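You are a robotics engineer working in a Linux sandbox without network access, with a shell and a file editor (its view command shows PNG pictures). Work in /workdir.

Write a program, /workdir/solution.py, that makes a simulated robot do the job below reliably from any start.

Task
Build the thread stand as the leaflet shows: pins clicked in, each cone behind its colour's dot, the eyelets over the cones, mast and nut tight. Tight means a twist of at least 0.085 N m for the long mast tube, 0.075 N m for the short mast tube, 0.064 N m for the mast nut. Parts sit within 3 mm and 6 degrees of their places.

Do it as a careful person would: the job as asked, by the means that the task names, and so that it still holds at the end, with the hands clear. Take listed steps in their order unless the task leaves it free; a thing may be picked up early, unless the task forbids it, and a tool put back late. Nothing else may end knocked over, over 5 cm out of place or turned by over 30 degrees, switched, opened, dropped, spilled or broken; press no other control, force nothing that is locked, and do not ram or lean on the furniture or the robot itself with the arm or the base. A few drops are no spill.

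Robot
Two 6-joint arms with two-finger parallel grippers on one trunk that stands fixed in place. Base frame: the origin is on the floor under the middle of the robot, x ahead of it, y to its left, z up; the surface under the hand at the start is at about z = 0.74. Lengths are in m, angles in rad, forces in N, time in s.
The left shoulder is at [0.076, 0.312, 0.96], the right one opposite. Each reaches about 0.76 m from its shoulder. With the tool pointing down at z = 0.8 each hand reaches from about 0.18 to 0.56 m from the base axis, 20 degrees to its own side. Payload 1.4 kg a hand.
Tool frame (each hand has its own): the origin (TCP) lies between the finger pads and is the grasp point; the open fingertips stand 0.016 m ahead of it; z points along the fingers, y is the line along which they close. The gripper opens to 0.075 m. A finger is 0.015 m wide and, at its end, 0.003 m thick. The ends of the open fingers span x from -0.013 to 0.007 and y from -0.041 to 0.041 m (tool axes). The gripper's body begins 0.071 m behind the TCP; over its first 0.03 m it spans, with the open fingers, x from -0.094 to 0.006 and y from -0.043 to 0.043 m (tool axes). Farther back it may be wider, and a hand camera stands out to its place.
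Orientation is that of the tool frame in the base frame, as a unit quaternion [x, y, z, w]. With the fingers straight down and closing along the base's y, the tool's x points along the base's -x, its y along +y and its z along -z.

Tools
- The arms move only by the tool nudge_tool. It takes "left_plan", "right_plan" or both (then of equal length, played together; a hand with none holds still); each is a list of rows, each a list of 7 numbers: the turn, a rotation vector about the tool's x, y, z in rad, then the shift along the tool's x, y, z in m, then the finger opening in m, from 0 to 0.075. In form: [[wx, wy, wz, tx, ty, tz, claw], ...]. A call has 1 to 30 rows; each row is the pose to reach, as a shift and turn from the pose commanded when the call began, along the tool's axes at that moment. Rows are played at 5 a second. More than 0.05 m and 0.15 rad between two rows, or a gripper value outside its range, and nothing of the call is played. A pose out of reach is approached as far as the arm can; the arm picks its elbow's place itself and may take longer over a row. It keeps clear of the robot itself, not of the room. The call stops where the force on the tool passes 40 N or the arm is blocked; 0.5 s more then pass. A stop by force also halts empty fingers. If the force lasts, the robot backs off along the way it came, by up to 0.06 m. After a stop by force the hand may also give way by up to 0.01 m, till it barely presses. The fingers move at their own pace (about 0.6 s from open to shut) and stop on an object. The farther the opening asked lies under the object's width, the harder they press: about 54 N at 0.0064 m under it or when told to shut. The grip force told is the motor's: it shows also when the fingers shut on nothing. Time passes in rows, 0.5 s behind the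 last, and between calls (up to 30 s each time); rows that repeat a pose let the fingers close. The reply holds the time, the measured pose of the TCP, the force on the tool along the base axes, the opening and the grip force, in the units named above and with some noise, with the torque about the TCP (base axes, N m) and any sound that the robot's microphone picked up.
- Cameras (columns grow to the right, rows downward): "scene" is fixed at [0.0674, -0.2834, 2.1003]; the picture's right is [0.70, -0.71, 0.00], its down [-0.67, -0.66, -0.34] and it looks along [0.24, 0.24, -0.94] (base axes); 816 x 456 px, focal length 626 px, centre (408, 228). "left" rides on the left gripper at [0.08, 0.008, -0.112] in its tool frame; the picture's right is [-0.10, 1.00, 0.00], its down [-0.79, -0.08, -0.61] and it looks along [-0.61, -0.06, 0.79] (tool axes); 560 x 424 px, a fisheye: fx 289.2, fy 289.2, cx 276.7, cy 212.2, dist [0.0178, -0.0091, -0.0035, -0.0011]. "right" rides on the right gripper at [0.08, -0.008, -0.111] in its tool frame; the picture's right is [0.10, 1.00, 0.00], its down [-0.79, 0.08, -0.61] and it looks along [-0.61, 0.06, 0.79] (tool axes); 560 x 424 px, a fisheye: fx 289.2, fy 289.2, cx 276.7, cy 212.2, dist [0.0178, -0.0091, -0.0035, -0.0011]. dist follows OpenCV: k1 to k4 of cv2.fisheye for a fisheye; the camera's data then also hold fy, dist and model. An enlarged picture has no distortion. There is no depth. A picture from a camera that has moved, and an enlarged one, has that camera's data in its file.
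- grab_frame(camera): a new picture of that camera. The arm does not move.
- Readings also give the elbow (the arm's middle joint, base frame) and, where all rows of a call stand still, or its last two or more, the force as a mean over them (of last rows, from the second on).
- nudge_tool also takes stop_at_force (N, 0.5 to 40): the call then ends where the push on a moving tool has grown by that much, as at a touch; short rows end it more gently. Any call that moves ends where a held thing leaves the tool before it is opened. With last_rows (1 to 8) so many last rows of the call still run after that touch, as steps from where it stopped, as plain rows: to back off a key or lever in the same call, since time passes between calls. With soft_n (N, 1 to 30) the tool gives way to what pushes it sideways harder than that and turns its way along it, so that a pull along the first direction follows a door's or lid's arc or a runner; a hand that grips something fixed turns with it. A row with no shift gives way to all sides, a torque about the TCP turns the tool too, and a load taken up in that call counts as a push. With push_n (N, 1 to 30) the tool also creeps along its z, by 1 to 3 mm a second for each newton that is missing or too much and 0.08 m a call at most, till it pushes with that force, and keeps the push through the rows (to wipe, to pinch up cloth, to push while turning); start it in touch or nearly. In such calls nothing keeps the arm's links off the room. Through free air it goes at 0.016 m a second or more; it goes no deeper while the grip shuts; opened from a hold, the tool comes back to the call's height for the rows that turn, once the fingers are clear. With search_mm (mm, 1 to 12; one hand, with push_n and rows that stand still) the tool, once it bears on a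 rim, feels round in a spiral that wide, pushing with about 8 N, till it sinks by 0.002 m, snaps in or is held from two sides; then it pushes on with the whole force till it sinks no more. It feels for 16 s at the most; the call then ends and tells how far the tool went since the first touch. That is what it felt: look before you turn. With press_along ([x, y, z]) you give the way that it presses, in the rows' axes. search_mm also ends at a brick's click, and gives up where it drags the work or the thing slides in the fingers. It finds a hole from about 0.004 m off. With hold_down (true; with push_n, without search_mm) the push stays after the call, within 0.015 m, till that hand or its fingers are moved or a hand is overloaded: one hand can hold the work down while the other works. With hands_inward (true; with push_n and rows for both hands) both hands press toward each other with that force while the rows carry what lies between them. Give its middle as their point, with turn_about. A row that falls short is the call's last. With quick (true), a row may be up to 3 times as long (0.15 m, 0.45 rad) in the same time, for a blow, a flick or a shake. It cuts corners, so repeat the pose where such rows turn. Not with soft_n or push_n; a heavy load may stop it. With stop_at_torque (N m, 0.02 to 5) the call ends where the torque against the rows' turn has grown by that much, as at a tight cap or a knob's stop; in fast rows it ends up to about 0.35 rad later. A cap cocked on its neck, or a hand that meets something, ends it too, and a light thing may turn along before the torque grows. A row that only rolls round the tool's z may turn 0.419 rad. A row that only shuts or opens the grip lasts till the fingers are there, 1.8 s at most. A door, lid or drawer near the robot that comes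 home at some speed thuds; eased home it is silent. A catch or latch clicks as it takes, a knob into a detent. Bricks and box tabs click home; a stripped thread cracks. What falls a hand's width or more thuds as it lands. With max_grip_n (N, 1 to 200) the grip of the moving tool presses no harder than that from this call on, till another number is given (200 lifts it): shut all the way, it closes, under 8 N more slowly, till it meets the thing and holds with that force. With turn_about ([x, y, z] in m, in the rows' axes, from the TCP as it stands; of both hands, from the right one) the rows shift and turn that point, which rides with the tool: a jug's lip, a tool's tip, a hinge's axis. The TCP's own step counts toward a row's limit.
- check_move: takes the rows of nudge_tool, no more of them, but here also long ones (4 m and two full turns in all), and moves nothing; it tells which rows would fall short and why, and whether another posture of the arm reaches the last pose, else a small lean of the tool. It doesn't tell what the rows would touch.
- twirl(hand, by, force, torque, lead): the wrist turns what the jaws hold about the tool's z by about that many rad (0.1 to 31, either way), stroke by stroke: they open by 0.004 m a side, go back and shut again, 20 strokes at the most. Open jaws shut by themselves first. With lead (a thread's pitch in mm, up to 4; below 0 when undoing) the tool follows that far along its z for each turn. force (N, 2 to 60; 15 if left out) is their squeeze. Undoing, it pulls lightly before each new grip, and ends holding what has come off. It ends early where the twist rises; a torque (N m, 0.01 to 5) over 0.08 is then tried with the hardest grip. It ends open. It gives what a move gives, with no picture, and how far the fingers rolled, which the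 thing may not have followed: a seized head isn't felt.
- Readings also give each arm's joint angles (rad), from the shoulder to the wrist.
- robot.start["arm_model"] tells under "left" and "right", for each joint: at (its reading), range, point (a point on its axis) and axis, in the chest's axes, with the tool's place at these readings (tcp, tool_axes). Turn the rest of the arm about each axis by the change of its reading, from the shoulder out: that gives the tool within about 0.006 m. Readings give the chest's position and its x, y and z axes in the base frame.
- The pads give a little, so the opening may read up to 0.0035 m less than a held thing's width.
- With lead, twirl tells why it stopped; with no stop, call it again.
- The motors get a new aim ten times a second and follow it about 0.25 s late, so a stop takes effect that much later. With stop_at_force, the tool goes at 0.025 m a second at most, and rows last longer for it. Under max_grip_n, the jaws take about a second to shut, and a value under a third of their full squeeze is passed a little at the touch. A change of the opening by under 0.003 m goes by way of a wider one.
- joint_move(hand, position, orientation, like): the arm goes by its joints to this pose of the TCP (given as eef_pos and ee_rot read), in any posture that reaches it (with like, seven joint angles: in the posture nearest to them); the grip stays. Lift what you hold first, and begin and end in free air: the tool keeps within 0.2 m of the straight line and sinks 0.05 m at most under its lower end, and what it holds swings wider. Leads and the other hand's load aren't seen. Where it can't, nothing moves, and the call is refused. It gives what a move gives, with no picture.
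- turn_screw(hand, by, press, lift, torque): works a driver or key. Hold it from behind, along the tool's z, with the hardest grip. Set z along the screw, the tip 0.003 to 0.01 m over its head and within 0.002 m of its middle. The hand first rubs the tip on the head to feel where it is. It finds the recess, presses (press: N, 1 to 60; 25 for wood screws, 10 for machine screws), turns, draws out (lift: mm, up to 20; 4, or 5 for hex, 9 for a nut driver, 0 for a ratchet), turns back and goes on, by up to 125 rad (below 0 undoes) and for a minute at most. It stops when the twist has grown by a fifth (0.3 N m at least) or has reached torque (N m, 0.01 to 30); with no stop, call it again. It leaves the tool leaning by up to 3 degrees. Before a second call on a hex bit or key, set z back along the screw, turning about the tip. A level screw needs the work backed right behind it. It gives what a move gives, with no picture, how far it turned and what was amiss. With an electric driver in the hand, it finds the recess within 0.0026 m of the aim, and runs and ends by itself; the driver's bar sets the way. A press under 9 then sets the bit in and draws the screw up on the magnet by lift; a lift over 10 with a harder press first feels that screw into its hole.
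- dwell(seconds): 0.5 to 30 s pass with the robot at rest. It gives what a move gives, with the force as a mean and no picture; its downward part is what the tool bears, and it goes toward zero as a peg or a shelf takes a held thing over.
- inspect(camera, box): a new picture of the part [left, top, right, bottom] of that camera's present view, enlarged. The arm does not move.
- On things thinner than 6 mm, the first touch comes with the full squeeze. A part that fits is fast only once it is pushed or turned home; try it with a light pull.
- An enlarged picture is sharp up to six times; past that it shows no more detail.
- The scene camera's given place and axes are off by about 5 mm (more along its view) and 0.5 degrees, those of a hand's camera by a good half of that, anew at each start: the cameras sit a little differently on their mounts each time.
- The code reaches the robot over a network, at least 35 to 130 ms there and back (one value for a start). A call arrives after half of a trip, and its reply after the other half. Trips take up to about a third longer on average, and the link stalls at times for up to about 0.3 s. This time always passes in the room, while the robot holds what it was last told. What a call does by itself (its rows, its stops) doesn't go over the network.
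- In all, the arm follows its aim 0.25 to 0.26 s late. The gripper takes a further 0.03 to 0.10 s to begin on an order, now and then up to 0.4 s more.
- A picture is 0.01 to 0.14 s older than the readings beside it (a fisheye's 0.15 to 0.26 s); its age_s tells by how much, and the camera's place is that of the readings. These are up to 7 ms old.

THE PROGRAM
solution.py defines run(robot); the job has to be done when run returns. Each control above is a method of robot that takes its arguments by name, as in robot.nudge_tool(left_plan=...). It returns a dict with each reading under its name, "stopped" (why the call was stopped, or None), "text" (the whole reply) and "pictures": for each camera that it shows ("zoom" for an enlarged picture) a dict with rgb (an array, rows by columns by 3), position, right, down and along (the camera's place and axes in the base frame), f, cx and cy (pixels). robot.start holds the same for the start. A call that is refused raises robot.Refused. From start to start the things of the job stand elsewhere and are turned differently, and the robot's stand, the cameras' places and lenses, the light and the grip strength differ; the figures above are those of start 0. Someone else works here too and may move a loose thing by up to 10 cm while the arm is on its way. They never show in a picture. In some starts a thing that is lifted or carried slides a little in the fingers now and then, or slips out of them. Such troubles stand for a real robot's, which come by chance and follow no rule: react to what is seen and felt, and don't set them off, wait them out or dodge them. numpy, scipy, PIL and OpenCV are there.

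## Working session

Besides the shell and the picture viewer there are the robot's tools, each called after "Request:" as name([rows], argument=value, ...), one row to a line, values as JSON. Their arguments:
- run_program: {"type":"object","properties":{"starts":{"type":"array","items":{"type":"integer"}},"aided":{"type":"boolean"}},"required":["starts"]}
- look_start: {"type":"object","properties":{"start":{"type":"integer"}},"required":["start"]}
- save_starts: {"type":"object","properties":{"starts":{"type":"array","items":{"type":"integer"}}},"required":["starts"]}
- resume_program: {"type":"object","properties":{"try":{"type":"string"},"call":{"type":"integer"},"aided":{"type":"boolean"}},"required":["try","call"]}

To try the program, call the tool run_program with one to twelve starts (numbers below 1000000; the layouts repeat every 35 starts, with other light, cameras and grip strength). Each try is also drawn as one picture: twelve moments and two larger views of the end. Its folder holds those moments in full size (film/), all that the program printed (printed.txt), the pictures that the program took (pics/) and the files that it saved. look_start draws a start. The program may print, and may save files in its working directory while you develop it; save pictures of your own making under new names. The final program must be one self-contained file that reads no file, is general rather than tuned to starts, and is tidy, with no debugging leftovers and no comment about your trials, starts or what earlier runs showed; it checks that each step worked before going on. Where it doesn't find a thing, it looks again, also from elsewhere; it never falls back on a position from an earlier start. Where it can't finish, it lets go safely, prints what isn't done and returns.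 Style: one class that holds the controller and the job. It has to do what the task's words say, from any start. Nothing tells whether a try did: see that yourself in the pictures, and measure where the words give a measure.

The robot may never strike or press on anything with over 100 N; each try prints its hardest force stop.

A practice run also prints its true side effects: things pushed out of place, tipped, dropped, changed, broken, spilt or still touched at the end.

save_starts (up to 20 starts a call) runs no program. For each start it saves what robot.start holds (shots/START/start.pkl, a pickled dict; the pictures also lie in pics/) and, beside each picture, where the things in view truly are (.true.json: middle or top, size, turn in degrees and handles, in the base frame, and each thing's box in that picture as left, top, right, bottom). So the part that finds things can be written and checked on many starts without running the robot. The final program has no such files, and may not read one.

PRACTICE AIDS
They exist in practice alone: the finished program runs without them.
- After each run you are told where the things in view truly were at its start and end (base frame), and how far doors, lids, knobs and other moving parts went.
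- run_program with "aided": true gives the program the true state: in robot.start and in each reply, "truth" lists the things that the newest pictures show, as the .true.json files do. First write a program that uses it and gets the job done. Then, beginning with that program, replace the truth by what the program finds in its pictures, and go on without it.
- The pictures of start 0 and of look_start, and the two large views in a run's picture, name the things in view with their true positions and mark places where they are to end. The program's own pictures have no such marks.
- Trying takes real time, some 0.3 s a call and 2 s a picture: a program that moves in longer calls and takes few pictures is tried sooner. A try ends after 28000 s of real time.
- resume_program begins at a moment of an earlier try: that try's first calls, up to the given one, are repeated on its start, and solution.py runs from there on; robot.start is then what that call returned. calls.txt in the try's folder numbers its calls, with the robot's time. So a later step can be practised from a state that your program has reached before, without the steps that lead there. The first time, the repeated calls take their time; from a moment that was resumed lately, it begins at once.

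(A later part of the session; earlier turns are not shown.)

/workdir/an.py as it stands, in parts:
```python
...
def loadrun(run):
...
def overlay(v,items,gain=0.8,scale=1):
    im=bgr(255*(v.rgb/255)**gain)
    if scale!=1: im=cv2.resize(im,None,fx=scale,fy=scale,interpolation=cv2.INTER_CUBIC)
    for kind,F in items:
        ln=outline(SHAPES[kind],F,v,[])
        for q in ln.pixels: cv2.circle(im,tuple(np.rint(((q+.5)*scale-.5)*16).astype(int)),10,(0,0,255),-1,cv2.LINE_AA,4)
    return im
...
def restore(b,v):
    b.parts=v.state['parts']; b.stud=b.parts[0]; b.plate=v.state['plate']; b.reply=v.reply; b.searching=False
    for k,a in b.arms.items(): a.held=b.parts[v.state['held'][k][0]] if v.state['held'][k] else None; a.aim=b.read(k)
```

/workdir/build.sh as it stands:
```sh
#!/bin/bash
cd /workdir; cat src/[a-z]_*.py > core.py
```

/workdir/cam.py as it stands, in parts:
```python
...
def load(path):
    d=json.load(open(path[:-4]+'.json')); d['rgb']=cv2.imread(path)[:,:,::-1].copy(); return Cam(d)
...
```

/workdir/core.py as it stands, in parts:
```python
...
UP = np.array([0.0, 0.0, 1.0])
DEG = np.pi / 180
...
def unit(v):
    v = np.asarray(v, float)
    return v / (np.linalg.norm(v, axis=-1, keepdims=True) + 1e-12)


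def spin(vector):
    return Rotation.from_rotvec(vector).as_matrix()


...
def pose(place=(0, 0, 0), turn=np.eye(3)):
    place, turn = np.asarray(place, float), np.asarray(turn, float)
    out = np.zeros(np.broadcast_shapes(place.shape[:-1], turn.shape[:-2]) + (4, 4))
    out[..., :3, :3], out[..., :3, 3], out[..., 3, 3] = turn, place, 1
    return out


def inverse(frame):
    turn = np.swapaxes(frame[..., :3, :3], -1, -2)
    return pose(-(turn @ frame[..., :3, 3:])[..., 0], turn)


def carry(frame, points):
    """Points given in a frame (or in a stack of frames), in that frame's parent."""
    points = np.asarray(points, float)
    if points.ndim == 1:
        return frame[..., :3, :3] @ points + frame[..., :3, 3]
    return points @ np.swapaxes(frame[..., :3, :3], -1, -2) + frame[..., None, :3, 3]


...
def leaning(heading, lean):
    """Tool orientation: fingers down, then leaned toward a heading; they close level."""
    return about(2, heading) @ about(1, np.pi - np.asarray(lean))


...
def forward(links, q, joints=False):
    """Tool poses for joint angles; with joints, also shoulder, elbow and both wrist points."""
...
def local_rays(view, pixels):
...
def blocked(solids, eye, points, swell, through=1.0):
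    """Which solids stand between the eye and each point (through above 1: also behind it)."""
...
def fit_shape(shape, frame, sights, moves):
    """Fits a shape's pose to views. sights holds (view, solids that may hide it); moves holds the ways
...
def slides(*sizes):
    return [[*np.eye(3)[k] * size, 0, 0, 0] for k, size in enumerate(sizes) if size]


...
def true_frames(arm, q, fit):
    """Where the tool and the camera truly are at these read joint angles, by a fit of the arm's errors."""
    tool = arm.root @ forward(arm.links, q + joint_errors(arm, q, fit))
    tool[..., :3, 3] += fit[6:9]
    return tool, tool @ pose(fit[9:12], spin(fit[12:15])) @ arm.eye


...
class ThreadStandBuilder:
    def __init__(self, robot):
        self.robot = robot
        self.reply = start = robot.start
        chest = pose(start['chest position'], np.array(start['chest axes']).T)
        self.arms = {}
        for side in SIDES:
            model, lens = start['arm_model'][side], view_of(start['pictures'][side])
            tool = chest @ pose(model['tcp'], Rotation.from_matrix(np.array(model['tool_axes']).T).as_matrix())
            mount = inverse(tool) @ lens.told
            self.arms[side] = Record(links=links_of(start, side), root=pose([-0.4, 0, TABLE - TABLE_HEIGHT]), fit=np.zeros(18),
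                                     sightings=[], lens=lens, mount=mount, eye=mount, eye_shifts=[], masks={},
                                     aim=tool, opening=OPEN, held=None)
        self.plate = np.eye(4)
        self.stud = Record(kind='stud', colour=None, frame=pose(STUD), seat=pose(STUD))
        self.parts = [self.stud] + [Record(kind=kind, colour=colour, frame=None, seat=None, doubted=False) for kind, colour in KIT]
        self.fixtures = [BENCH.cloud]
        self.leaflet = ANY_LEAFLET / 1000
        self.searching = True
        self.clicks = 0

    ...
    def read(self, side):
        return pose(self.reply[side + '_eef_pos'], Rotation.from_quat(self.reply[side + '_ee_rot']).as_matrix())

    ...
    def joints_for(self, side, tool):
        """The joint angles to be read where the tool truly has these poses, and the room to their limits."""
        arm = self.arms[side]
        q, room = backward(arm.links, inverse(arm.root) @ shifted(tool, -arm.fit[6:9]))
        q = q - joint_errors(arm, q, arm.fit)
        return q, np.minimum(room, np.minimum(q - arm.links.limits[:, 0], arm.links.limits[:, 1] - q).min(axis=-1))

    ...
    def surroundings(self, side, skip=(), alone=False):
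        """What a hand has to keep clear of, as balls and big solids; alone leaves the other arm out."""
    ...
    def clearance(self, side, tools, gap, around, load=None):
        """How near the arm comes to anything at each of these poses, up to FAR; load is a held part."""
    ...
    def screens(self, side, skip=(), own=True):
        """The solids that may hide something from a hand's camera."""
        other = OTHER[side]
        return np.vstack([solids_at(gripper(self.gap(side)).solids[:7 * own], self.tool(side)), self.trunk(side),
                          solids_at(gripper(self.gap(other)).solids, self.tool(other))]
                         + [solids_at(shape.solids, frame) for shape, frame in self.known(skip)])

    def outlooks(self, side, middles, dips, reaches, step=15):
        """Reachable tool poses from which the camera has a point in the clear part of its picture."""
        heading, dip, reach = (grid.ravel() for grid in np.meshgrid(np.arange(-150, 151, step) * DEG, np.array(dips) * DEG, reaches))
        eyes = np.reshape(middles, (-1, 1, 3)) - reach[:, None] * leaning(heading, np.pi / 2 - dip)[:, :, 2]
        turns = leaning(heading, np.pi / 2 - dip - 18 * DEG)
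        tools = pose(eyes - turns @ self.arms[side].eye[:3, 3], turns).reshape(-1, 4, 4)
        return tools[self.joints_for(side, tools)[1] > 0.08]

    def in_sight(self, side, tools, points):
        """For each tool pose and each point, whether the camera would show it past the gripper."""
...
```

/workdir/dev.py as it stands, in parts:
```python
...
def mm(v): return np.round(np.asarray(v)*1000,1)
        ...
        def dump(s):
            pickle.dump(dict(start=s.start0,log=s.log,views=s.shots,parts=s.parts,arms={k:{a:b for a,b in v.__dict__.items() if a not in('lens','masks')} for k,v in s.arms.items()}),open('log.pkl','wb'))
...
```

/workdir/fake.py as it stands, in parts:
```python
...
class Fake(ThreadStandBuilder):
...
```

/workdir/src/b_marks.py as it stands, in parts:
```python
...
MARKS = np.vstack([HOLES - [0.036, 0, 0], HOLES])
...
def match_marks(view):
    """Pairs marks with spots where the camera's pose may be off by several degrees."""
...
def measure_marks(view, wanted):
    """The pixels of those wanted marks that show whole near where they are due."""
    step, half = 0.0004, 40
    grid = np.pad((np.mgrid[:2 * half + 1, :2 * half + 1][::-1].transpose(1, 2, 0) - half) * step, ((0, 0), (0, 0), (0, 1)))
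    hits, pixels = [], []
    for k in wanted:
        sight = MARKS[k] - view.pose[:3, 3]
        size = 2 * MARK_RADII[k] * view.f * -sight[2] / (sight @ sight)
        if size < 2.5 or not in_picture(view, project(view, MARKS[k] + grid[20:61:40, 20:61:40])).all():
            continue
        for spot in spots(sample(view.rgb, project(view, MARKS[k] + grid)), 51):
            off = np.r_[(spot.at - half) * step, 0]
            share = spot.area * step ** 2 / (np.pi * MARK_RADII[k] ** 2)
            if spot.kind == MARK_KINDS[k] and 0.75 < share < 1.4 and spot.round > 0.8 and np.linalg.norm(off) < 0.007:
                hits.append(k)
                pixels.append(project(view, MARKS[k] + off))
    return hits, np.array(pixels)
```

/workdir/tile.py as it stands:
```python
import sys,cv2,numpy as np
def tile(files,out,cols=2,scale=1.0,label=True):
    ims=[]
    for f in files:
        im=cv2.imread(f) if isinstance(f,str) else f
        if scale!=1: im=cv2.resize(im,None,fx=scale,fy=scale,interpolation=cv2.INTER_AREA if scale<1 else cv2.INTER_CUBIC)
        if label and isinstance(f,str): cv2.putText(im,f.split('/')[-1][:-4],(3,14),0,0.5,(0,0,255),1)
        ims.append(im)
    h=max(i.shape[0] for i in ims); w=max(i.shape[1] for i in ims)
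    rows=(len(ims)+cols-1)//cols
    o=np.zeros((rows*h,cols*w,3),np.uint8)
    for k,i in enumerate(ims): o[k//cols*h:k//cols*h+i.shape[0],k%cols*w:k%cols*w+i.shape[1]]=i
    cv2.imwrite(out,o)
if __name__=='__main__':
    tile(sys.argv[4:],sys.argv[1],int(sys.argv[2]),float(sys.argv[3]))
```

View /tmp/o.png

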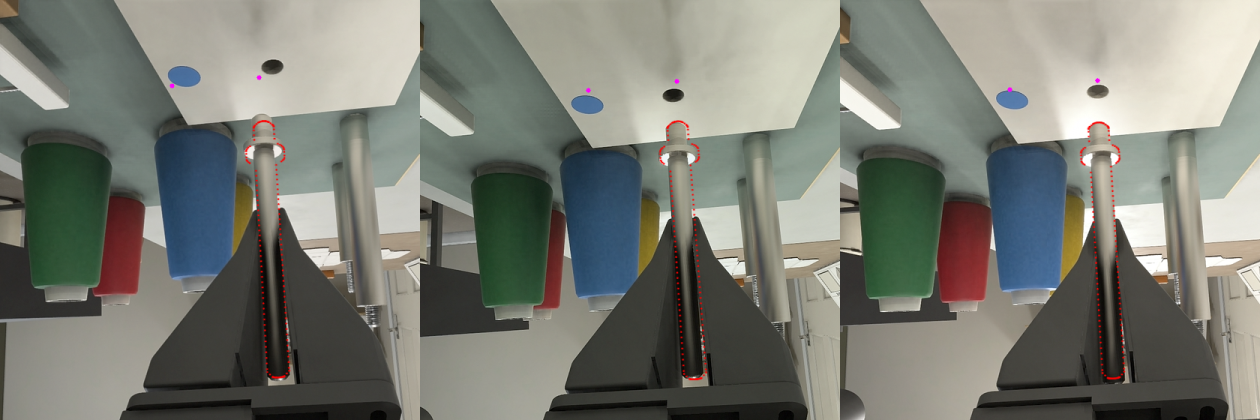

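```bash
cd /workdir; python - <<'E'
import re
s=open('src/b_marks.py').read()
s=s.replace("step, half = 0.0004, 40","step, half = 0.0004, 60").replace("grid[20:61:40, 20:61:40]","grid[45:76:30, 45:76:30]").replace("np.linalg.norm(off) < 0.007","np.linalg.norm(off) < 0.015")
open('src/b_marks.py','w').write(s)
E
./build.sh; cat > /tmp/c0.py <<'E'
import sys; sys.path.insert(0,'/workdir')
from an import *
out={}
for n in (100,108,110,116,118,113):
    r='022_start%d'%n; b,V,L=loadrun(r); S=[]
    n0=[i for i,l in enumerate(open(f'runs/{r}/out.txt')) if 0]; first=int(open(f'runs/{r}/out.txt').readline().split()[3])
    for v in V:
        restore(b,v)
        if v.n<=first: hits,px=match_marks(v)
        else:
            free=~blocked(b.screens(v.side),v.pose[:3,3],MARKS+0.001*UP,0.002).any(axis=1)
            hits,px=measure_marks(v,np.flatnonzero(free))
        if len(hits): S.append(Record(side=v.side,n=v.n,calib=v.n<=first,q=v.q,hits=list(hits),rays=local_rays(v,px),held=b.arms[v.side].held.kind if b.arms[v.side].held else None,whole=v.whole))
    out[n]=(S,{k:Record(links=a.links,root=a.root,eye=a.eye,fit=a.fit) for k,a in b.arms.items()})
    print(n,len(S),sum(s.calib for s in S))
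pickle.dump(out,open('/tmp/cal.pkl','wb'))
E
python /tmp/c0.py; cat > /tmp/c1.py <<'E'
import sys; sys.path.insert(0,'/workdir')
from an import *
D=pickle.load(open('/tmp/cal.pkl','rb'))
for n in (113,118,100):
  S,A=D[n]
  for s in S:
    if s.side!='left': continue
    a=A[s.side]; C=true_frames(a,s.q,a.fit)[1]; P=MARKS[s.hits]; d=np.linalg.norm(P-C[:3,3],axis=1)
    e=(unit((P-C[:3,3])@C[:3,:3])-s.rays)*d[:,None]
    print(n,s.n,'C' if s.calib else ' ',(s.q/DEG).round(0),len(s.hits),mm(e.mean(axis=0)),round(d.mean()*1000),s.held or '')
E
python /tmp/c1.py | awk 'NR<=60'
```

```text
100 39 15
108 63 15
110 62 13
116 68 13
118 63 14Traceback (most recent call last):
  File "/tmp/c0.py", line 6, in <module>
    n0=[i for i,l in enumerate(open(f'runs/{r}/out.txt')) if 0]; first=int(open(f'runs/{r}/out.txt').readline().split()[3])
                                                                       ~~~^^^^^^^^^^^^^^^^^^^^^^^^^^^^^^^^^^^^^^^^^^^^^^^^^
ValueError: invalid literal for int() with base 10: 'right'
Traceback (most recent call last):
  File "/tmp/c1.py", line 3, in <module>
    D=pickle.load(open('/tmp/cal.pkl','rb'))
                  ~~~~^^^^^^^^^^^^^^^^^^^^^
FileNotFoundError: [Errno 2] No such file or directory: '/tmp/cal.pkl'
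```

```bash
cd /workdir; head -2 runs/022_start113/out.txt; sed -i "s|n0=.*; first=.*|first=int([l for l in open(f'runs/{r}/out.txt') if l.startswith('CHECK')][0].split()[3])|" /tmp/c0.py; python /tmp/c0.py;  python /tmp/c1.py | awk 'NR<=62'
```

```text
   !! call 23 right hand out of reach, approached as far as the arm can: row 2 (row 2: the arm would meet the robot's body; short by 0.005 m and 0.035 rad)
CHECKPOINT e0 call 44 t 79.0 cpu 10
100 39 15
108 63 15
110 62 13
116 68 13
118 63 14
113 36 13
113 3 C [-50.  26.  67.  76. -13. -49.] 8 [-0.1  0.2  0.1] 360 
113 5 C [ -1.  11. 106.  62.  50.  91.] 8 [ 0.1 -0.3 -0.1] 410 
113 7 C [-39. -28. 150.   4.   5.   6.] 8 [-0.4  0.  -0. ] 346 
113 9 C [-80.  -6. 126.  28. -43. -52.] 4 [-1.1 -2.8 -1.4] 380 
113 11 C [-44.  24.  77.  63.   6.  32.] 8 [ 0.5 -0.4 -0.2] 335 
113 13 C [-47.  25.  75.  74.  -2. 105.] 7 [-0.2  0.5  0.2] 347 
113 15 C [-15.  -7. 133.  21.  42.  52.] 8 [0.1 0.  0.1] 351 
113 54   [-47.  42.  85.  13.  30.  36.] 2 [-5.4  3.5  1. ] 167 pin
113 63   [-46.  44.  89.   6.  31.  36.] 1 [-4.2  3.3  0.1] 157 pin
113 80   [-41.  41.  89.  11.  39.  39.] 1 [-4.8  2.2 -0.3] 194 
113 97   [-36.  37.  66.  59.  35.  66.] 3 [-5.   2.6  1.1] 293 
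113 103   [-13.  15.  91.  73.  -0.  18.] 7 [5.4 4.7 2.5] 449 
113 107   [-31. -12. 124.  53. -18. -57.] 4 [0.6 4.2 3. ] 335 
113 115   [-15.  13.  94.  72.  10. 107.] 4 [ 4.8 -1.3 -1.5] 410 
113 132   [-77.  -2. 113.  66.  -2.  75.] 2 [-6.  -4.2  2.5] 373 
113 139   [-16.   2. 147. -16.  18.  19.] 1 [3.1 2.3 1.5] 248 
113 148   [-46.  42.  85.  14.  31.  36.] 1 [-5.6  3.3  0.3] 171 pin
113 157   [-45.  44.  88.   7.  34.  36.] 1 [-6.5  5.1  0.4] 158 pin
113 178   [-46.  41.  88.   9.  33.  35.] 1 [-6.8  2.8 -0.2] 167 pin
113 187   [-46.  43.  90.   3.  33.  35.] 1 [-7.1  4.8  0.1] 155 pin
113 211   [-46.  41.  90.   7.  33.  35.] 1 [-8.1  2.6 -0.7] 165 pin
118 3 C [-50.  27.  66.  76. -13. -49.] 6 [-0.4 -0.1 -0.1] 366 
118 5 C [  7.  12. 105.  68.  50. 100.] 8 [-0.1  0.3  0.1] 405 
118 7 C [-27. -34. 153.   8.  15.  12.] 8 [0.6 0.1 0.1] 340 
118 9 C [-78. -16. 134.  30. -43. -53.] 4 [0.6 1.4 0.6] 379 
118 11 C [-44.  29.  69.  79.  -3.  60.] 7 [0.4 0.1 0. ] 357 
118 13 C [-35.  -6. 106.  51.  11.  22.] 8 [-0.6 -0.5 -0.2] 382 
118 15 C [ -5. -10. 133.  30.  46.  60.] 8 [ 0.1 -0.  -0. ] 353 
118 53   [-42.  36.  96.   9.  32.  37.] 2 [ 1.2 -4.9 -2.1] 166 pin
118 62   [-42.  38.  98.   5.  34.  37.] 1 [ 1.3 -4.3 -1.2] 160 pin
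118 74   [-40.  40.  98.   4.  36.  38.] 1 [3.1 0.5 0.9] 158 pin
118 78   [-37.  33. 102.  10.  38.  42.] 1 [ 1.2 -4.5 -1.4] 203 
118 89   [-35.  26. 105.  16.  36.  46.] 3 [ 0.9 -3.6 -1.8] 207 pin
118 101   [-35.  29. 106.  10.  36.  44.] 2 [ 1.  -4.  -1.4] 198 pin
118 107   [-35.  30. 107.   9.  36.  44.] 2 [ 2.2 -1.8 -0.2] 194 pin
118 111   [-30.  24. 107.  18.  39.  49.] 2 [ 0.4 -3.5 -1.4] 241 
118 113   [ -6.  -3. 150. -11.  23.  26.] 1 [-0.9  0.3 -0.2] 250 
118 122   [-27.  23. 116.  12.  39.  54.] 4 [ 0.2 -2.9 -1. ] 210 pin
118 134   [-27.  26. 117.   7.  39.  54.] 3 [-0.5 -2.1 -0.5] 218 pin
118 140   [-27.  28. 118.   5.  40.  54.] 3 [ 1.2 -1.2 -0. ] 215 pin
118 144   [-21.  21. 117.  16.  42.  60.] 3 [-1.6 -1.9 -0.7] 259 
118 146   [  7.  23. 105.  43.  45.  85.] 4 [-2.   0.6 -0.5] 400 
118 155   [-16.  17. 116.  27.  44.  67.] 5 [-1.  -1.7 -0.8] 255 pin
118 167   [-17.  20. 118.  21.  44.  66.] 4 [-0.7 -1.4 -0.5] 258 pin
118 173   [-17.  21. 119.  19.  43.  66.] 4 [0.7 0.1 0.1] 254 pin
118 177   [-11.  16. 116.  32.  45.  73.] 4 [-2.  -1.4 -0.7] 298 
118 213   [-46.  32.  96.  17.  12.  21.] 1 [ 0.6 -4.5 -1.5] 200 
118 230   [-1. 14. 92. 72.  1. -2.] 4 [-4.2  1.8 -3. ] 431 
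118 236   [-21. -19. 128.  53. -16. -50.] 2 [-2.6 -0.9 -2.7] 325 
118 252   [-44.  26.  72.  70.   8.  46.] 3 [-0.4 -1.2 -0.5] 341 
118 267   [-56.  24.  84.  45.   2.   3.] 2 [ 1.5 -1.8 -1.3] 283 
118 269   [ -2.  -2. 115.  40.  -0.  -2.] 2 [-2.9 -2.7 -4.5] 339 
118 289   [-14.  21.  82.  78.  22. 106.] 2 [-0.3 -0.3 -0. ] 379 
118 320   [ -3. -12. 119.  72.   1.  -3.] 4 [-3.6  4.6 -2.6] 467 
118 322   [-31.  30.  69.  75.  22.  88.] 2 [-1.1 -2.1 -1.5] 302 
118 324   [-16.  29.  72.  74.  -2. 103.] 1 [-2.4  2.4 -0.3] 396 
118 328   [-29.   9.  94.  67.   9.  61.] 4 [-1.6  0.7  0.2] 390 
118 330   [-44.  45.  51.  58.   6.  15.] 1 [ 1.1 -4.4 -2.6] 273 
100 3 C [-51.  27.  66.  76. -13. -49.] 4 [-1.2 -0.7 -0.3] 373 
100 5 C [-32.   3.  97.  66.  -9. -31.] 5 [-1.3  0.3 -0.5] 401 
100 7 C [-68.  12.  86.  75. -15. -67.] 5 [ 0.2  0.1 -0. ] 437 
100 9 C [ -2.  27.  90.  75.  48. 109.] 7 [ 0.6 -0.5 -0.3] 364 
```

```bash
cd /workdir; cat > /tmp/c2.py <<'E'
import os; os.environ['OMP_NUM_THREADS']=os.environ['OPENBLAS_NUM_THREADS']='1'
import sys; sys.path.insert(0,'/workdir')
from an import *
D=pickle.load(open('/tmp/cal.pkl','rb'))
def torques(a,q):
    "gravity levers per joint: hand (com), forearm, upper arm"
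    def heights(q):
        T,ch=forward(a.links,q,joints=True)
        hand=carry(T,np.array([-0.02,0,-0.11]))
        return np.stack([hand[...,2],ch[...,2,2],ch[...,1,2]],-1)
    h0=heights(q)
    return np.stack([(heights(q+1e-4*e)-h0)/1e-4 for e in np.eye(6)],-2)   # n,6,3
def frames(a,q,p,feat):
    e=p[:6]+np.einsum('njk,k->nj',feat,p[15:])
    T=a.root@forward(a.links,q+e); T[...,:3,3]+=p[6:9]
    return T@pose(p[9:12],spin(p[12:15]))@a.eye
def features(a,q,model):
    tq=torques(a,q); F=[];sp=[]
    def add(j,v,s):
        f=np.zeros((len(q),6)); f[:,j]=v; F.append(f); sp.append(s)
    if 'sag' in model:
        for j in (1,2,3): add(j,tq[:,j,0],0.02*model['sag'])
    if 'wsag' in model:
        for j in (4,5): add(j,tq[:,j,0],model['wsag'])
    if 'scale' in model:
        for j in range(6): add(j,q[:,j]-[0,0.3,1.7,0.8,0,0][j],model['scale'])
    if 'sin' in model:
        for j in range(6):
            add(j,np.sin(q[:,j]),model['sin']); add(j,np.cos(q[:,j]),model['sin'])
    if 'sin2' in model:
        for j in range(6):
            add(j,np.sin(2*q[:,j]),model['sin2']); add(j,np.cos(2*q[:,j]),model['sin2'])
    if 'lash' in model:
        for j in (3,4,5): add(j,np.tanh(tq[:,j,0]/0.005),model['lash'])
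    return (np.stack(F,-1) if F else np.zeros((len(q),6,0))),np.array(sp)
def fit(a,S,model,train):
    q=np.array([s.q for s in S]); feat,sp=features(a,q,model); sp=np.r_[FIT_SPREAD[:15]*model.get('base',1),sp]
    own=np.concatenate([[k]*len(s.hits) for k,s in enumerate(S)]); P=np.vstack([MARKS[s.hits] for s in S]); R=np.vstack([s.rays for s in S]); tr=np.array(train)[own]
    def res(x):
        C=frames(a,q,x*sp,feat)[own]; l=np.einsum('nij,ni->nj',C[:,:3,:3],P-C[:,:3,3]); return (unit(l)-R),np.linalg.norm(l,axis=1)
    x0=np.r_[a.fit[:15],np.zeros(len(sp)-15)]/sp
    x=least_squares(lambda x:np.r_[(res(x)[0][tr]/0.002).ravel(),x],x0,loss='soft_l1',f_scale=3,max_nfev=30).x
    r,d=res(x); e=np.array([np.linalg.norm((r*d[:,None])[own==k].mean(axis=0)) for k in range(len(S))])
    return e*1000,x*sp
if __name__=='__main__':
  for model in ({},{'sag':1},{'sag':10},{'sag':10,'wsag':0.2},{'sag':10,'scale':0.03},{'sag':10,'sin':0.02},{'sag':10,'sin2':0.01},{'sag':10,'lash':0.01},{'sag':10,'base':5},{'sag':10,'wsag':0.2,'lash':0.01,'sin':0.02,'sin2':0.01,'base':3}):
    out=[]
    for n in (100,108,110,116,118):
        for side in SIDES:
            S=[s for s in D[n][0] if s.side==side]; e,x=fit(D[n][1][side],S,model,[True]*len(S)); out.append(np.sqrt((e**2).mean()))
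    print(model,np.round(out,1),round(np.mean(out),2),flush=True)
E
python /tmp/c2.py
```

```text
{} [1.  0.6 1.3 0.9 1.1 1.2 1.3 1.  1.5 1.1] 1.11
{'sag': 1} [1.  0.6 1.3 0.9 1.1 1.2 1.2 1.  1.4 1.1] 1.07
{'sag': 10} [1.  0.5 1.3 0.9 1.1 1.2 1.2 1.  1.4 1.1] 1.07
{'sag': 10, 'wsag': 0.2} [0.9 0.5 1.3 0.8 1.  1.1 1.1 1.  1.4 1.1] 1.05
{'sag': 10, 'scale': 0.03} [0.9 0.4 1.3 0.8 1.  1.1 1.1 0.9 1.3 1. ] 0.99
{'sag': 10, 'sin': 0.02} [0.8 0.3 1.2 0.8 1.  1.  1.  0.8 1.1 0.9] 0.9
{'sag': 10, 'sin2': 0.01} [0.8 0.3 1.1 0.7 1.  0.8 1.  0.8 1.1 0.8] 0.85
{'sag': 10, 'lash': 0.01} [0.9 0.4 1.3 0.8 1.  1.  1.1 0.9 1.3 1. ] 0.98
{'sag': 10, 'base': 5} [0.9 0.5 1.3 0.8 1.  1.1 1.2 1.  1.4 1. ] 1.03
{'sag': 10, 'wsag': 0.2, 'lash': 0.01, 'sin': 0.02, 'sin2': 0.01, 'base': 3} [0.8 0.2 1.  0.6 0.9 0.6 0.8 0.7 1.  0.6] 0.73
```

```bash
cd /workdir; cat > /tmp/c3.py <<'E'
import sys; sys.path.insert(0,'/tmp')
from c2 import *
np.set_printoptions(precision=1,suppress=True,linewidth=200)
U=np.r_[[1/DEG]*6,[1000]*6,[1/DEG]*3]
allres=[]
for n in (100,108,110,116,118,113):
    for side in SIDES:
        S=[s for s in D[n][0] if s.side==side]; a=D[n][1][side]
        e0,x0=fit(a,S,{'sag':1},[s.calib for s in S]); e1,x1=fit(a,S,{'sag':1},[True]*len(S)); m=np.array([not s.calib for s in S])
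        print(n,side,'calib-only rms on rest %.1f max %.1f | all %.1f'%(np.sqrt((e0[m]**2).mean()),e0[m].max(),np.sqrt((e1[m]**2).mean())))
        print('    ',x0[:15]*U,x0[15:]*100); print('    ',x1[:15]*U,x1[15:]*100)
E
python /tmp/c3.py
```

```text
100 left calib-only rms on rest 2.1 max 3.5 | all 1.1
     [  3.2  -0.3  -0.5   3.5   0.6  -0.1   3.3 -40.9  -4.2   0.1  -0.1  -0.6  -0.    0.1   0.1] [-0.7 -1.8 -5.1]
     [  3.4  -0.8  -0.3   3.    0.6   0.1   3.7 -43.   -2.2  -0.3   0.1  -2.4   0.    0.2  -0.1] [-3.7 -4.4 -2.3]
100 right calib-only rms on rest 1.1 max 1.3 | all 0.7
     [ 0.5 -0.3  0.7 -0.3 -1.1  0.4  8.3 -8.   1.1 -0.3  0.3  0.  -0.2 -0.4 -0.2] [-0.9  0.3  1.4]
     [ 0.7 -0.6  0.5 -0.3 -1.1  0.6  9.1 -9.3  1.  -0.4  0.4 -0.1 -0.2 -0.4 -0.2] [-2.4 -1.   0.6]
108 left calib-only rms on rest 1.9 max 4.1 | all 1.5
     [-3.3  0.2  0.1 -0.9 -0.1 -2.5 12.1 27.6  5.5 -0.1 -0.1  0.3 -0.  -0.  -0. ] [-1.8 -0.4  0.7]
     [-3.2  0.2  0.1 -1.1  0.1 -2.5 11.5 29.5  6.8 -2.  -0.1  0.2  0.2  0.5 -0. ] [-2.3 -0.3 -1.2]
108 right calib-only rms on rest 2.1 max 4.8 | all 0.9
     [-2.5 -0.4  0.6  0.3  1.  -1.7 -5.6 29.1  4.3 -0.1 -0.3  0.6 -0.1  0.3  0.1] [-3.4  1.   0.4]
     [-1.6 -0.6  0.9 -0.   1.1 -0.9 -3.6 23.2  5.5 -0.2 -0.1  1.1  0.3  0.2  0. ] [-3.7  0.9 -1.6]
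110 left calib-only rms on rest 2.1 max 3.8 | all 1.1
     [  0.9   0.3  -0.7  -0.7  -2.    0.5 -23.9  -9.4   2.7  -1.    0.1  -0.2  -0.1  -0.4  -0.1] [-1.4 -1.7 -5.3]
     [  0.5  -0.   -0.4  -0.7  -2.    0.2 -20.9  -8.1   2.8  -2.3   0.2  -0.7  -0.1  -0.1  -0.1] [-1.5 -2.4 -1.2]
110 right calib-only rms on rest 3.9 max 7.9 | all 1.3
     [-0.5  1.2  0.3  3.2  0.8  1.2 18.7 33.6  2.   1.6 -0.2 -0.9  0.1  0.8  0.2] [ 4.4 -1.4 -0.2]
     [-0.5  0.4  0.4  3.5  0.9  1.3 21.5 36.8  0.7  2.2 -0.6 -6.  -0.   0.5  0.4] [-1.6 -0.5 -4. ]
116 left calib-only rms on rest 2.3 max 3.8 | all 1.3
     [-1.1 -0.2  0.5  2.9  0.5 -2.5 32.3 -8.7 -1.7  0.7 -0.2 -0.7  0.3  0.1  0.1] [-1.9  0.8  1.5]
     [-1.2 -0.3  0.3  2.7  0.5 -3.  32.  -7.3 -1.1  0.4 -1.5 -1.3 -0.   0.2  0.5] [-2.2 -1.6  1.6]
116 right calib-only rms on rest 2.7 max 5.5 | all 1.1
     [-0.6  0.4 -0.2  2.7  0.7  0.   9.1 26.5 -0.5 -0.8 -0.4 -0.2  0.5 -0.3  0.2] [ 0.5 -0.3 -0.6]
     [-0.9  0.9 -0.2  2.4  0.5 -0.   8.4 26.   0.7 -1.9 -0.6 -2.2  0.2 -0.4  0.3] [-0.1 -0.5 -1.9]
118 left calib-only rms on rest 3.1 max 5.7 | all 1.5
     [  1.9   0.6  -0.2   4.3  -0.6   0.1  16.3 -46.    0.4   0.6   0.4  -0.3  -0.4   0.4  -0.2] [ 1.  -1.9 -2.2]
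     [  2.4  -0.6   0.1   4.3  -0.5   0.6  16.7 -49.8  -0.9   0.9   0.8  -3.8   0.1   0.4  -0.4] [-4.4 -3.1 -3. ]
118 right calib-only rms on rest 2.1 max 3.7 | all 1.2
     [-2.1  0.4 -0.1  2.9  0.6 -0.5 14.7 41.4  1.7  1.1 -0.2 -0.   0.3  0.7  0.1] [-0.6 -3.1 -0.6]
     [-2.   0.7 -0.1  2.9  0.5 -0.8 15.3 40.8  2.2  2.5 -0.6 -0.7  0.1  0.2  0.3] [-1.  -2.1 -1.1]
113 left calib-only rms on rest 5.5 max 7.9 | all 1.4
     [  0.7   0.6  -0.1   3.7  -0.   -0.9  21.6 -28.8  -0.   -1.4   0.   -0.    0.6  -0.1  -0. ] [-1.2 -0.6  1. ]
     [ -0.7   1.3  -0.6   3.7   0.   -2.2  28.3 -19.7   1.   -1.8  -0.4  -0.5   0.3  -0.1   0.1] [ 0.2 -2.4  1.7]
113 right calib-only rms on rest 3.2 max 5.1 | all 0.8
     [  1.1  -0.   -0.3  -1.3   0.9   1.2  -9.5 -11.1  -1.6  -1.1   0.7   0.1  -0.2  -0.4  -0.3] [-2.2 -1.4 -1. ]
     [  2.2  -0.5  -0.7  -0.6   1.2   2.6  -3.2 -15.   -2.7  -2.5   1.7  -0.1   0.3   0.2  -0.6] [-3.5 -1.5 -2.9]
```

```bash
cd /workdir; cat > /tmp/c4.py <<'E'
import sys; sys.path.insert(0,'/tmp')
from c2 import *
np.set_printoptions(precision=1,suppress=True,linewidth=200)
U=np.r_[[1/DEG]*6,[1000]*6,[1/DEG]*3]
def fit2(a,S,train,eye=0.004,fs=0.01,geo=0.001,jn=0.0):
    q=np.array([s.q for s in S]); feat,sp=features(a,q,{'sag':1}); b=FIT_SPREAD[:15].copy(); b[9:12]=eye; sp=np.r_[b,sp,fs,geo,geo,geo]
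    own=np.concatenate([[k]*len(s.hits) for k,s in enumerate(S)]); H=np.concatenate([s.hits for s in S]); P0=MARKS[H]; R=np.vstack([s.rays for s in S]); tr=np.array(train)[own]
    def res(x):
        p=x*sp; C=frames(a,q,p[:18],feat)[own]; P=P0+np.outer(H<4,[p[19],0,p[20]])+P0*[0,p[21]/0.0975,0]
        l=np.einsum('nij,ni->nj',C[:,:3,:3],P-C[:,:3,3]); return (unit(l*[1+p[18],1+p[18],1])-R),np.linalg.norm(l,axis=1)
    x0=np.r_[a.fit[:15],np.zeros(len(sp)-15)]/sp
    x=least_squares(lambda x:np.r_[(res(x)[0][tr]/0.002).ravel(),x],x0,loss='soft_l1',f_scale=3,max_nfev=30).x
    r,d=res(x); e=np.array([np.linalg.norm((r*d[:,None])[own==k].mean(axis=0)) for k in range(len(S))])
    inner=np.concatenate([(r[own==k]-r[own==k].mean(axis=0)).ravel() for k in range(len(S)) if (own==k).sum()>2])
    return e*1000,x*sp,np.sqrt((inner**2).mean())*1000
for n in (100,108,110,116,118,113):
    for side in SIDES:
        S=[s for s in D[n][0] if s.side==side]; a=D[n][1][side]
        e,x,inner=fit2(a,S,[True]*len(S))
        print(n,side[0],'%.1f in %.2f'%(np.sqrt((e**2).mean()),inner),x[:15]*U,x[15:18]*100,'f%.2f%%'%(x[18]*100),x[19:]*1000)
E
python /tmp/c4.py
```

```text
100 l 0.9 in 0.58 [  3.3  -0.6  -0.1   3.2   0.6   0.    5.3 -43.1  -3.4  -1.6  -0.3  -5.3  -0.1   0.3   0. ] [-3.6 -2.9 -1.2] f-0.10% [-0.2  0.1 -0. ]
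100 r 0.5 in 0.75 [  0.8  -0.5   0.6  -0.3  -1.3   0.5  10.  -11.7  -0.1  -2.7   1.8  -1.6  -0.    0.1   0. ] [-2.  -0.4  0.5] f0.13% [-0.3  0.4  0.1]
108 l 1.3 in 0.52 [-3.2  0.2 -0.1 -1.   0.2 -2.5 11.2 30.5  4.7 -4.1 -0.3 -0.5  0.3  0.5 -0.1] [-2.2 -0.2 -0.7] f-0.29% [-0.   0.7  0.4]
108 r 0.8 in 0.62 [-1.6  0.1  0.5 -0.   1.1 -0.8 -5.  22.4  7.2  0.9 -0.7  1.   0.2  0.2 -0. ] [-2.1  0.4 -2.7] f0.42% [0.3 0.2 0.5]
110 l 1.0 in 0.48 [  0.5   0.3  -0.5  -0.7  -2.    0.1 -21.6  -7.6   2.7  -3.2   0.3  -1.2  -0.1  -0.    0. ] [-0.7 -2.3 -0.3] f-0.35% [-0.   0.3  0.5]
110 r 1.1 in 0.59 [-0.5  0.8  0.3  3.6  0.9  1.6 21.9 37.   1.   2.1 -1.  -7.5 -0.1  0.4  0.1] [-1.  -0.3 -2.6] f-0.18% [0.2 0.7 0.1]
116 l 1.1 in 0.61 [-1.2 -0.3  0.2  2.8  0.6 -2.4 32.2 -7.1 -2.1 -1.4 -2.8 -0.3 -0.2  0.1 -0.1] [-2.1 -1.5  2.8] f-1.08% [0.1 0.6 0.2]
116 r 1.0 in 0.51 [-0.9  1.3 -0.2  2.3  0.5  0.3  8.2 25.6  1.3 -3.5 -1.  -4.8  0.1 -0.   0. ] [ 0.8  0.  -0.6] f-0.07% [0.3 1.1 0.6]
118 l 1.4 in 0.57 [  2.4  -0.1  -0.    4.3  -0.5   0.1  16.2 -49.4   0.2   1.    1.8  -5.5   0.1   0.5  -0. ] [-3.1 -2.8 -2. ] f0.13% [0.1 0.8 0.2]
118 r 1.0 in 0.47 [-2.   1.  -0.3  2.9  0.6 -0.4 15.2 41.1  3.   1.5 -0.9  0.1  0.1  0.1 -0. ] [-0.6 -2.3 -0.1] f-0.78% [ 0.1  0.8 -0.1]
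113 l 1.1 in 0.73 [ -0.6   1.9  -0.7   3.7   0.1  -2.   26.2 -18.8   2.1  -3.   -0.5  -0.1   0.3  -0.1  -0.1] [ 1.9 -1.6  0.9] f-0.81% [-0.1  0.7  1.2]
113 r 0.7 in 0.63 [  2.2  -0.1  -0.7  -0.7   1.1   1.9  -3.8 -15.9  -1.7  -2.9   2.7  -1.4   0.4   0.4   0. ] [-2.  -0.9 -1.9] f0.19% [-0.   0.5  0.5]
```

```bash
cd /workdir; cat > /tmp/c5.py <<'E'
import sys; sys.path.insert(0,'/tmp')
from c2 import *
import fake
rng=np.random.default_rng(0)
SP=np.r_[FIT_SPREAD[:9],[0.0007]*3,[0.35*DEG]*3,[0.015]*3,[0.003]*3,[0.15*DEG]*6]
def fr(a,q,p):
    f=p[:18].copy(); f[:6]+=p[21:27]; T,_=true_frames(a,q,f); T=T@pose(p[18:21]); return T,T@pose(p[9:12],spin(p[12:15]))@a.eye
def jac(f):
    f0=f(np.zeros(27)); return np.stack([(f(SP*e*1e-3)-f0)/1e-3 for e in np.eye(27)],-1)
def info(a,q,vis):
    J=jac(lambda p:unit(carry(inverse(fr(a,q,p)[1]),MARKS)))*vis[:,:,None,None]; J=J.reshape(len(q),24,27)
    N=J[...,21:]@J[...,21:].transpose(0,2,1)+np.eye(24)*0.001**2
    return J[...,:21].transpose(0,2,1)@np.linalg.solve(N,J[...,:21])
for n in (113,118):
  b=fake.Fake(n%35)
  for side in SIDES:
    a=b.arms[side]; a.root=pose(-b.O)
    W=pose(rng.uniform([-0.18,-0.33,0],[0.08,0.35,0.12],(3000,3)),leaning(rng.uniform(-100,100,3000)*DEG,rng.uniform(30,55,3000)*DEG)); q,room=b.joints_for(side,W); q=q[room>0.1][:300]
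    JW=jac(lambda p:fr(a,q,p)[0][:,:3,3])[...,:21]; Wm=np.einsum('nia,nib->ab',JW,JW)/len(q)
    err=lambda H:np.sqrt(np.einsum('ab,...ba->...',Wm,np.linalg.inv(H)))*1000
    S=[s for s in D[n][0] if s.side==side and s.calib]
    H=np.eye(21)+info(a,np.array([s.q for s in S]),np.array([[k in s.hits for k in range(8)] for s in S])).sum(0); print(n,side,'present',len(S),'%.2f'%err(H))
    b.reply[side+'_finger_gap']=0.075
    for name,reaches,dips in (('far',(0.27,0.33),(22,33,45,60,75)),('near',(0.17,0.21,0.27,0.33),(22,33,45,60,75))):
        T=b.outlooks(side,list(itertools.product([-0.018],(-0.06,0,0.06),(0,0.06))),dips,reaches); vis=b.in_sight(side,T,MARKS); T=T[vis.all(1)]
        T=T[b.clearance(side,T,0.075,b.surroundings(side))>0.02]; Q=b.joints_for(side,T)[0]; I=info(a,Q,np.ones((len(Q),8)))
        for crit in ('A','D','nov'):
            H=np.eye(21); out=[]; used=[]
            for k in range(12):
                j=np.argmin(err(H+I)) if crit=='A' else np.argmax(np.linalg.slogdet(H+I)[1]) if crit=='D' else (np.argmax(cdist(Q,Q[used]).min(1)) if used else 0)
                H=H+I[j]; out.append(err(H)); used.append(j)
            print('   ',name,len(T),crit,np.round(out[3:],2))
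E
python /tmp/c5.py
```

```text
113 left present 7 2.84
    far 27 A [4.06 3.83 3.65 3.52 3.42 3.33 3.24 3.16 3.09]
    far 27 D [4.11 3.88 3.65 3.54 3.42 3.34 3.27 3.22 3.14]
    far 27 nov [4.33 4.22 4.07 3.94 3.71 3.67 3.64 3.56 3.5 ]
    near 27 A [4.06 3.83 3.65 3.52 3.42 3.33 3.24 3.16 3.09]
    near 27 D [4.11 3.88 3.65 3.54 3.42 3.34 3.27 3.22 3.14]
    near 27 nov [4.33 4.22 4.07 3.94 3.71 3.67 3.64 3.56 3.5 ]
113 right present 6 3.09
    far 208 A [2.85 2.62 2.46 2.32 2.21 2.12 2.07 2.01 1.96]
    far 208 D [2.89 2.59 2.42 2.33 2.28 2.19 2.09 2.04 2.  ]
    far 208 nov [3.5  3.1  2.99 2.69 2.56 2.46 2.43 2.34 2.32]
    near 238 A [2.79 2.51 2.32 2.21 2.12 2.05 1.99 1.93 1.89]
    near 238 D [2.77 2.5  2.32 2.21 2.16 2.06 2.   1.95 1.92]
    near 238 nov [3.5  3.1  2.99 2.61 2.46 2.39 2.36 2.31 2.24]
118 left present 7 3.14
    far 25 A [4.18 3.97 3.82 3.65 3.56 3.46 3.37 3.29 3.22]
    far 25 D [4.37 4.12 3.99 3.89 3.66 3.56 3.51 3.45 3.36]
    far 25 nov [4.57 4.46 4.1  3.94 3.79 3.63 3.6  3.58 3.5 ]
    near 25 A [4.18 3.97 3.82 3.65 3.56 3.46 3.37 3.29 3.22]
    near 25 D [4.37 4.12 3.99 3.89 3.66 3.56 3.51 3.45 3.36]
    near 25 nov [4.57 4.46 4.1  3.94 3.79 3.63 3.6  3.58 3.5 ]
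118 right present 7 2.93
    far 161 A [2.97 2.71 2.52 2.38 2.28 2.19 2.13 2.07 2.03]
    far 161 D [2.87 2.68 2.48 2.35 2.28 2.23 2.17 2.09 2.03]
    far 161 nov [3.28 2.99 2.9  2.78 2.57 2.47 2.38 2.24 2.19]
    near 179 A [2.83 2.58 2.41 2.29 2.19 2.12 2.05 1.99 1.95]
    near 179 D [2.85 2.53 2.42 2.32 2.2  2.14 2.1  2.03 1.97]
    near 179 nov [3.28 2.99 2.9  2.78 2.57 2.45 2.35 2.21 2.17]
```

```bash
cd /workdir; cat > /tmp/c6.py <<'E'
import sys; sys.path.insert(0,'/tmp')
from c2 import *
np.set_printoptions(precision=1,suppress=True,linewidth=200)
def fit3(a,S,train,eye=0.0004,tool=1e-6,fs=1e-6,sag0=0,sag=0.02,dz=0,sp_=0.002,keep=1.0,j=(8,1,1,3,2,2),rot=0.35):
    q=np.array([s.q for s in S]); feat,_=features(a,q,{'sag':1}); sp=np.r_[np.array(j)*DEG,[0.06]*3,[eye]*3,[rot*DEG]*3,[sag]*3,fs,[tool]*3]
    own=np.concatenate([[k]*len(s.hits) for k,s in enumerate(S)]); H=np.concatenate([s.hits for s in S]); P=MARKS[H]+np.outer((H<4)-0.5,[0,0,dz]); R=np.vstack([s.rays for s in S]); tr=np.array(train)[own]
    M=(own[:,None]==own); M=M/M.sum(1,keepdims=True)
    def res(x):
        p=x*sp; p[15:18]+=sag0; p[9:12]+=p[19:22]; C=frames(a,q,p[:18],feat)[own]
        l=np.einsum('nij,ni->nj',C[:,:3,:3],P-C[:,:3,3]); return (unit(l*[1+p[18],1+p[18],1])-R),np.linalg.norm(l,axis=1)
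    def f(x):
        r=res(x)[0]; r=r-(1-keep)*M@r
        return np.r_[(r[tr]/sp_).ravel(),x]
    x=least_squares(f,np.r_[a.fit[:15],np.zeros(len(sp)-15)]/sp,loss='soft_l1',f_scale=3,max_nfev=30).x
    r,d=res(x); return 1000*np.array([np.linalg.norm((r*d[:,None])[own==k].mean(axis=0)) for k in range(len(S))])
B=dict(dz=0.0006,sag0=-0.015,sag=0.012)
for kw in (dict(),dict(dz=0.0006),B,dict(B,tool=0.003),dict(B,keep=0.3),dict(B,keep=0.15,sp_=0.001),dict(B,keep=0.15,sp_=0.001,tool=0.003),dict(B,keep=0.15,sp_=0.001,tool=0.003,fs=0.005),dict(B,keep=0.1,sp_=0.0007,tool=0.003,fs=0.005),dict(B,keep=0.15,sp_=0.001,tool=0.003,fs=0.005,j=(8,0.6,0.6,3,1.2,1.5),rot=0.25)):
    out=[]
    for n in (100,108,110,116,118,113):
        for side in SIDES:
            S=[s for s in D[n][0] if s.side==side]; m=np.array([not s.calib for s in S]); e=fit3(D[n][1][side],S,~m,**kw); out.append(np.sqrt((e[m]**2).mean()))
    print({k:v for k,v in kw.items() if k not in B},np.array(out),'%.2f'%np.mean(out),flush=True)
E
python /tmp/c6.py
```

```text
{} [2.1 1.1 1.9 2.1 2.1 3.9 2.3 2.7 3.1 2.1 5.5 3.2] 2.68
{} [2.1 1.1 1.9 2.2 2.1 4.  2.4 2.6 3.2 2.  5.3 3. ] 2.65
{} [1.8 1.  2.  2.1 2.2 3.5 2.4 2.7 2.8 2.  5.2 2.8] 2.53
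{'tool': 0.003} [1.2 0.9 2.  2.  1.9 2.4 2.1 1.9 1.9 1.5 4.7 1.9] 2.02
{'keep': 0.3} [1.9 1.2 2.3 1.3 2.2 3.8 2.1 3.  2.9 2.  4.8 2.9] 2.53
{'keep': 0.15, 'sp_': 0.001} [1.8 1.3 2.4 1.2 2.  3.2 2.1 2.8 2.8 1.8 4.3 2.6] 2.35
{'keep': 0.15, 'sp_': 0.001, 'tool': 0.003} [1.5 1.3 1.9 1.2 1.6 2.3 2.2 2.5 2.3 1.6 3.6 1.4] 1.94
{'keep': 0.15, 'sp_': 0.001, 'tool': 0.003, 'fs': 0.005} [1.5 1.3 1.9 1.2 1.6 2.2 2.2 2.5 2.3 1.5 3.6 1.4] 1.94
{'keep': 0.1, 'sp_': 0.0007, 'tool': 0.003, 'fs': 0.005} [1.5 1.5 1.9 1.4 1.6 2.2 2.2 2.6 2.3 1.5 3.7 1.6] 1.99
{'keep': 0.15, 'sp_': 0.001, 'tool': 0.003, 'fs': 0.005, 'j': (8, 0.6, 0.6, 3, 1.2, 1.5), 'rot': 0.25} [1.4 1.3 2.  1.2 1.6 2.2 2.1 2.5 2.3 1.5 3.6 1.6] 1.94
```

```bash
cd /workdir; cat > /tmp/c7.py <<'E'
import sys; sys.path.insert(0,'/tmp')
exec(open('/tmp/c6.py').read().split('B=dict')[0].replace("r,d=res(x); return 1000*np.array([np.linalg.norm((r*d[:,None])[own==k].mean(axis=0)) for k in range(len(S))])","return x*sp"))
for n in (100,108,110,116,118,113):
    arms=pickle.load(open(f'/workdir/runs/022_start{n}/log.pkl','rb'))['arms']
    for side in SIDES:
        S=[s for s in D[n][0] if s.side==side]; p=fit3(D[n][1][side],S,[True]*len(S),dz=0.0006,sag0=-0.015,sag=0.012,tool=0.004,keep=0.3,sp_=0.001); a=arms[side]
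        print(n,side[0],'eye shift',mm(a['eye'][:3,3]-a['mount'][:3,3]),'extra',mm(p[19:22]+p[9:12]),'rot',p[12:15]/DEG,'mount',mm(a['mount'][:3,3]),len(a['eye_shifts']))
E
python /tmp/c7.py
```

```text
100 l eye shift [0. 0. 0.] extra [-0.4 -0.4 -5.1] rot [-0.1  0.2 -0. ] mount [  80.2    8.4 -110.7] 0
100 r eye shift [0. 0. 0.] extra [-2.4  0.6 -1.2] rot [-0.3 -0.   0. ] mount [  80.5   -7.9 -111.5] 0
108 l eye shift [0. 0. 0.] extra [-3.3 -0.5  1.2] rot [ 0.2  0.4 -0.1] mount [  80.     7.8 -110.8] 0
108 r eye shift [0. 0. 0.] extra [-0.6 -0.8  2.1] rot [ 0.2  0.2 -0. ] mount [  80.    -7.6 -111.4] 0
110 l eye shift [0. 0. 0.] extra [-3.2  0.3 -0.6] rot [-0.  0. -0.] mount [  79.7    7.9 -110.7] 0
110 r eye shift [0. 0. 0.] extra [ 3.2 -0.4 -7.5] rot [0.1 0.3 0.1] mount [  80.2   -8.2 -111.3] 0
116 l eye shift [0. 0. 0.] extra [ 0.9 -2.6 -0.8] rot [-0.1  0.1 -0.1] mount [  80.1    7.8 -111. ] 0
116 r eye shift [0. 0. 0.] extra [-4.2 -1.  -3.7] rot [0.1 0.  0. ] mount [  80.    -7.7 -111.4] 0
118 l eye shift [0. 0. 0.] extra [ 0.6  1.  -4.7] rot [-0.   0.5 -0. ] mount [  80.     7.7 -111. ] 0
118 r eye shift [0. 0. 0.] extra [ 2.7 -0.8 -1. ] rot [ 0.1  0.2 -0. ] mount [  80.2   -8.1 -111.2] 0
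113 l eye shift [0. 0. 0.] extra [-3.7 -0.9 -0.8] rot [ 0.2  0.4 -0.1] mount [  80.2    8.  -110.9] 0
113 r eye shift [0. 0. 0.] extra [-3.2  2.1 -0.1] rot [0.3 0.3 0. ] mount [  79.7   -7.9 -111.5] 0
```

```bash
cd /workdir; cat > /tmp/a.py <<'E'
import sys; sys.path.insert(0,'/workdir')
from an import *
np.set_printoptions(precision=2)
ims=[]
for n in (100,108,110,116,118,113):
    b,V,L=loadrun('022_start%d'%n)
    for side in SIDES:
        a=b.arms[side]; out=[]
        for v in [v for v in V if v.whole and v.side==side][:7]:
            w=Record(**{**vars(v),'pose':a.mount}); del w.free
            f=fit_shape(FINGERTIPS,np.eye(4),[(w,[])],slides(0.003,0.003,0.003)); 
            g=fit_shape(FINGERTIPS,np.eye(4),[(Record(**{**vars(v),'pose':a.mount}),[])],slides(0.003,0.003,0.003))
            out.append([*-mm(f.frame[:3,3]),f.share,f.seen,g.share,g.seen,v.gap*1000])
        out=np.array(out); print(n,side[0],np.median(out,axis=0),out[:,:3].std(axis=0))
        if n in(110,) :
            SHAPES['ft']=FINGERTIPS; ims.append(overlay(w,[('ft',f.frame)],scale=2)[250:700,150:1000])
tile(ims,'/tmp/o.png',1)
E
python /tmp/a.py
```

```text
100 l [ 1.3  -1.1  -3.5   0.92 72.8   0.    0.   75.1 ] [0.13 0.03 0.27]
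100 r [-2.9   2.2   0.6   0.85 72.81  0.    0.   75.2 ] [0.08 0.03 0.28]
108 l [-2.   -0.4   2.6   0.94 73.08  0.    0.   75.1 ] [0.06 0.03 0.24]
108 r [-0.7  -1.5   2.7   0.94 73.1   0.    0.   74.9 ] [0.03 0.   0.12]
110 l [-2.2   0.1   0.1   0.9  72.85  0.    0.   75.1 ] [0.07 0.05 0.24]
110 r [ 4.4  -0.7  -6.3   0.9  72.73  0.    0.   75.3 ] [0.03 0.05 0.27]
116 l [ 2.1  -2.6   0.5   0.89 73.17  0.    0.   75.1 ] [0.05 0.03 0.22]
116 r [-3.5  -1.7  -0.5   0.91 72.72  0.    0.   74.9 ] [0.06 0.03 0.18]
118 l [ 1.8   1.4  -3.    0.94 72.8   0.    0.   74.9 ] [0.   0.   0.25]
118 r [ 3.1  -1.   -0.5   0.94 73.09  0.    0.   75.  ] [0.05 0.05 0.13]
113 l [-3.1  -0.3   0.4   0.89 72.84  0.    0.   75.  ] [0.06 0.03 0.3 ]
113 r [-0.9   1.1   3.    0.9  73.07  0.    0.   74.9 ] [0.1  0.03 0.1 ]
```

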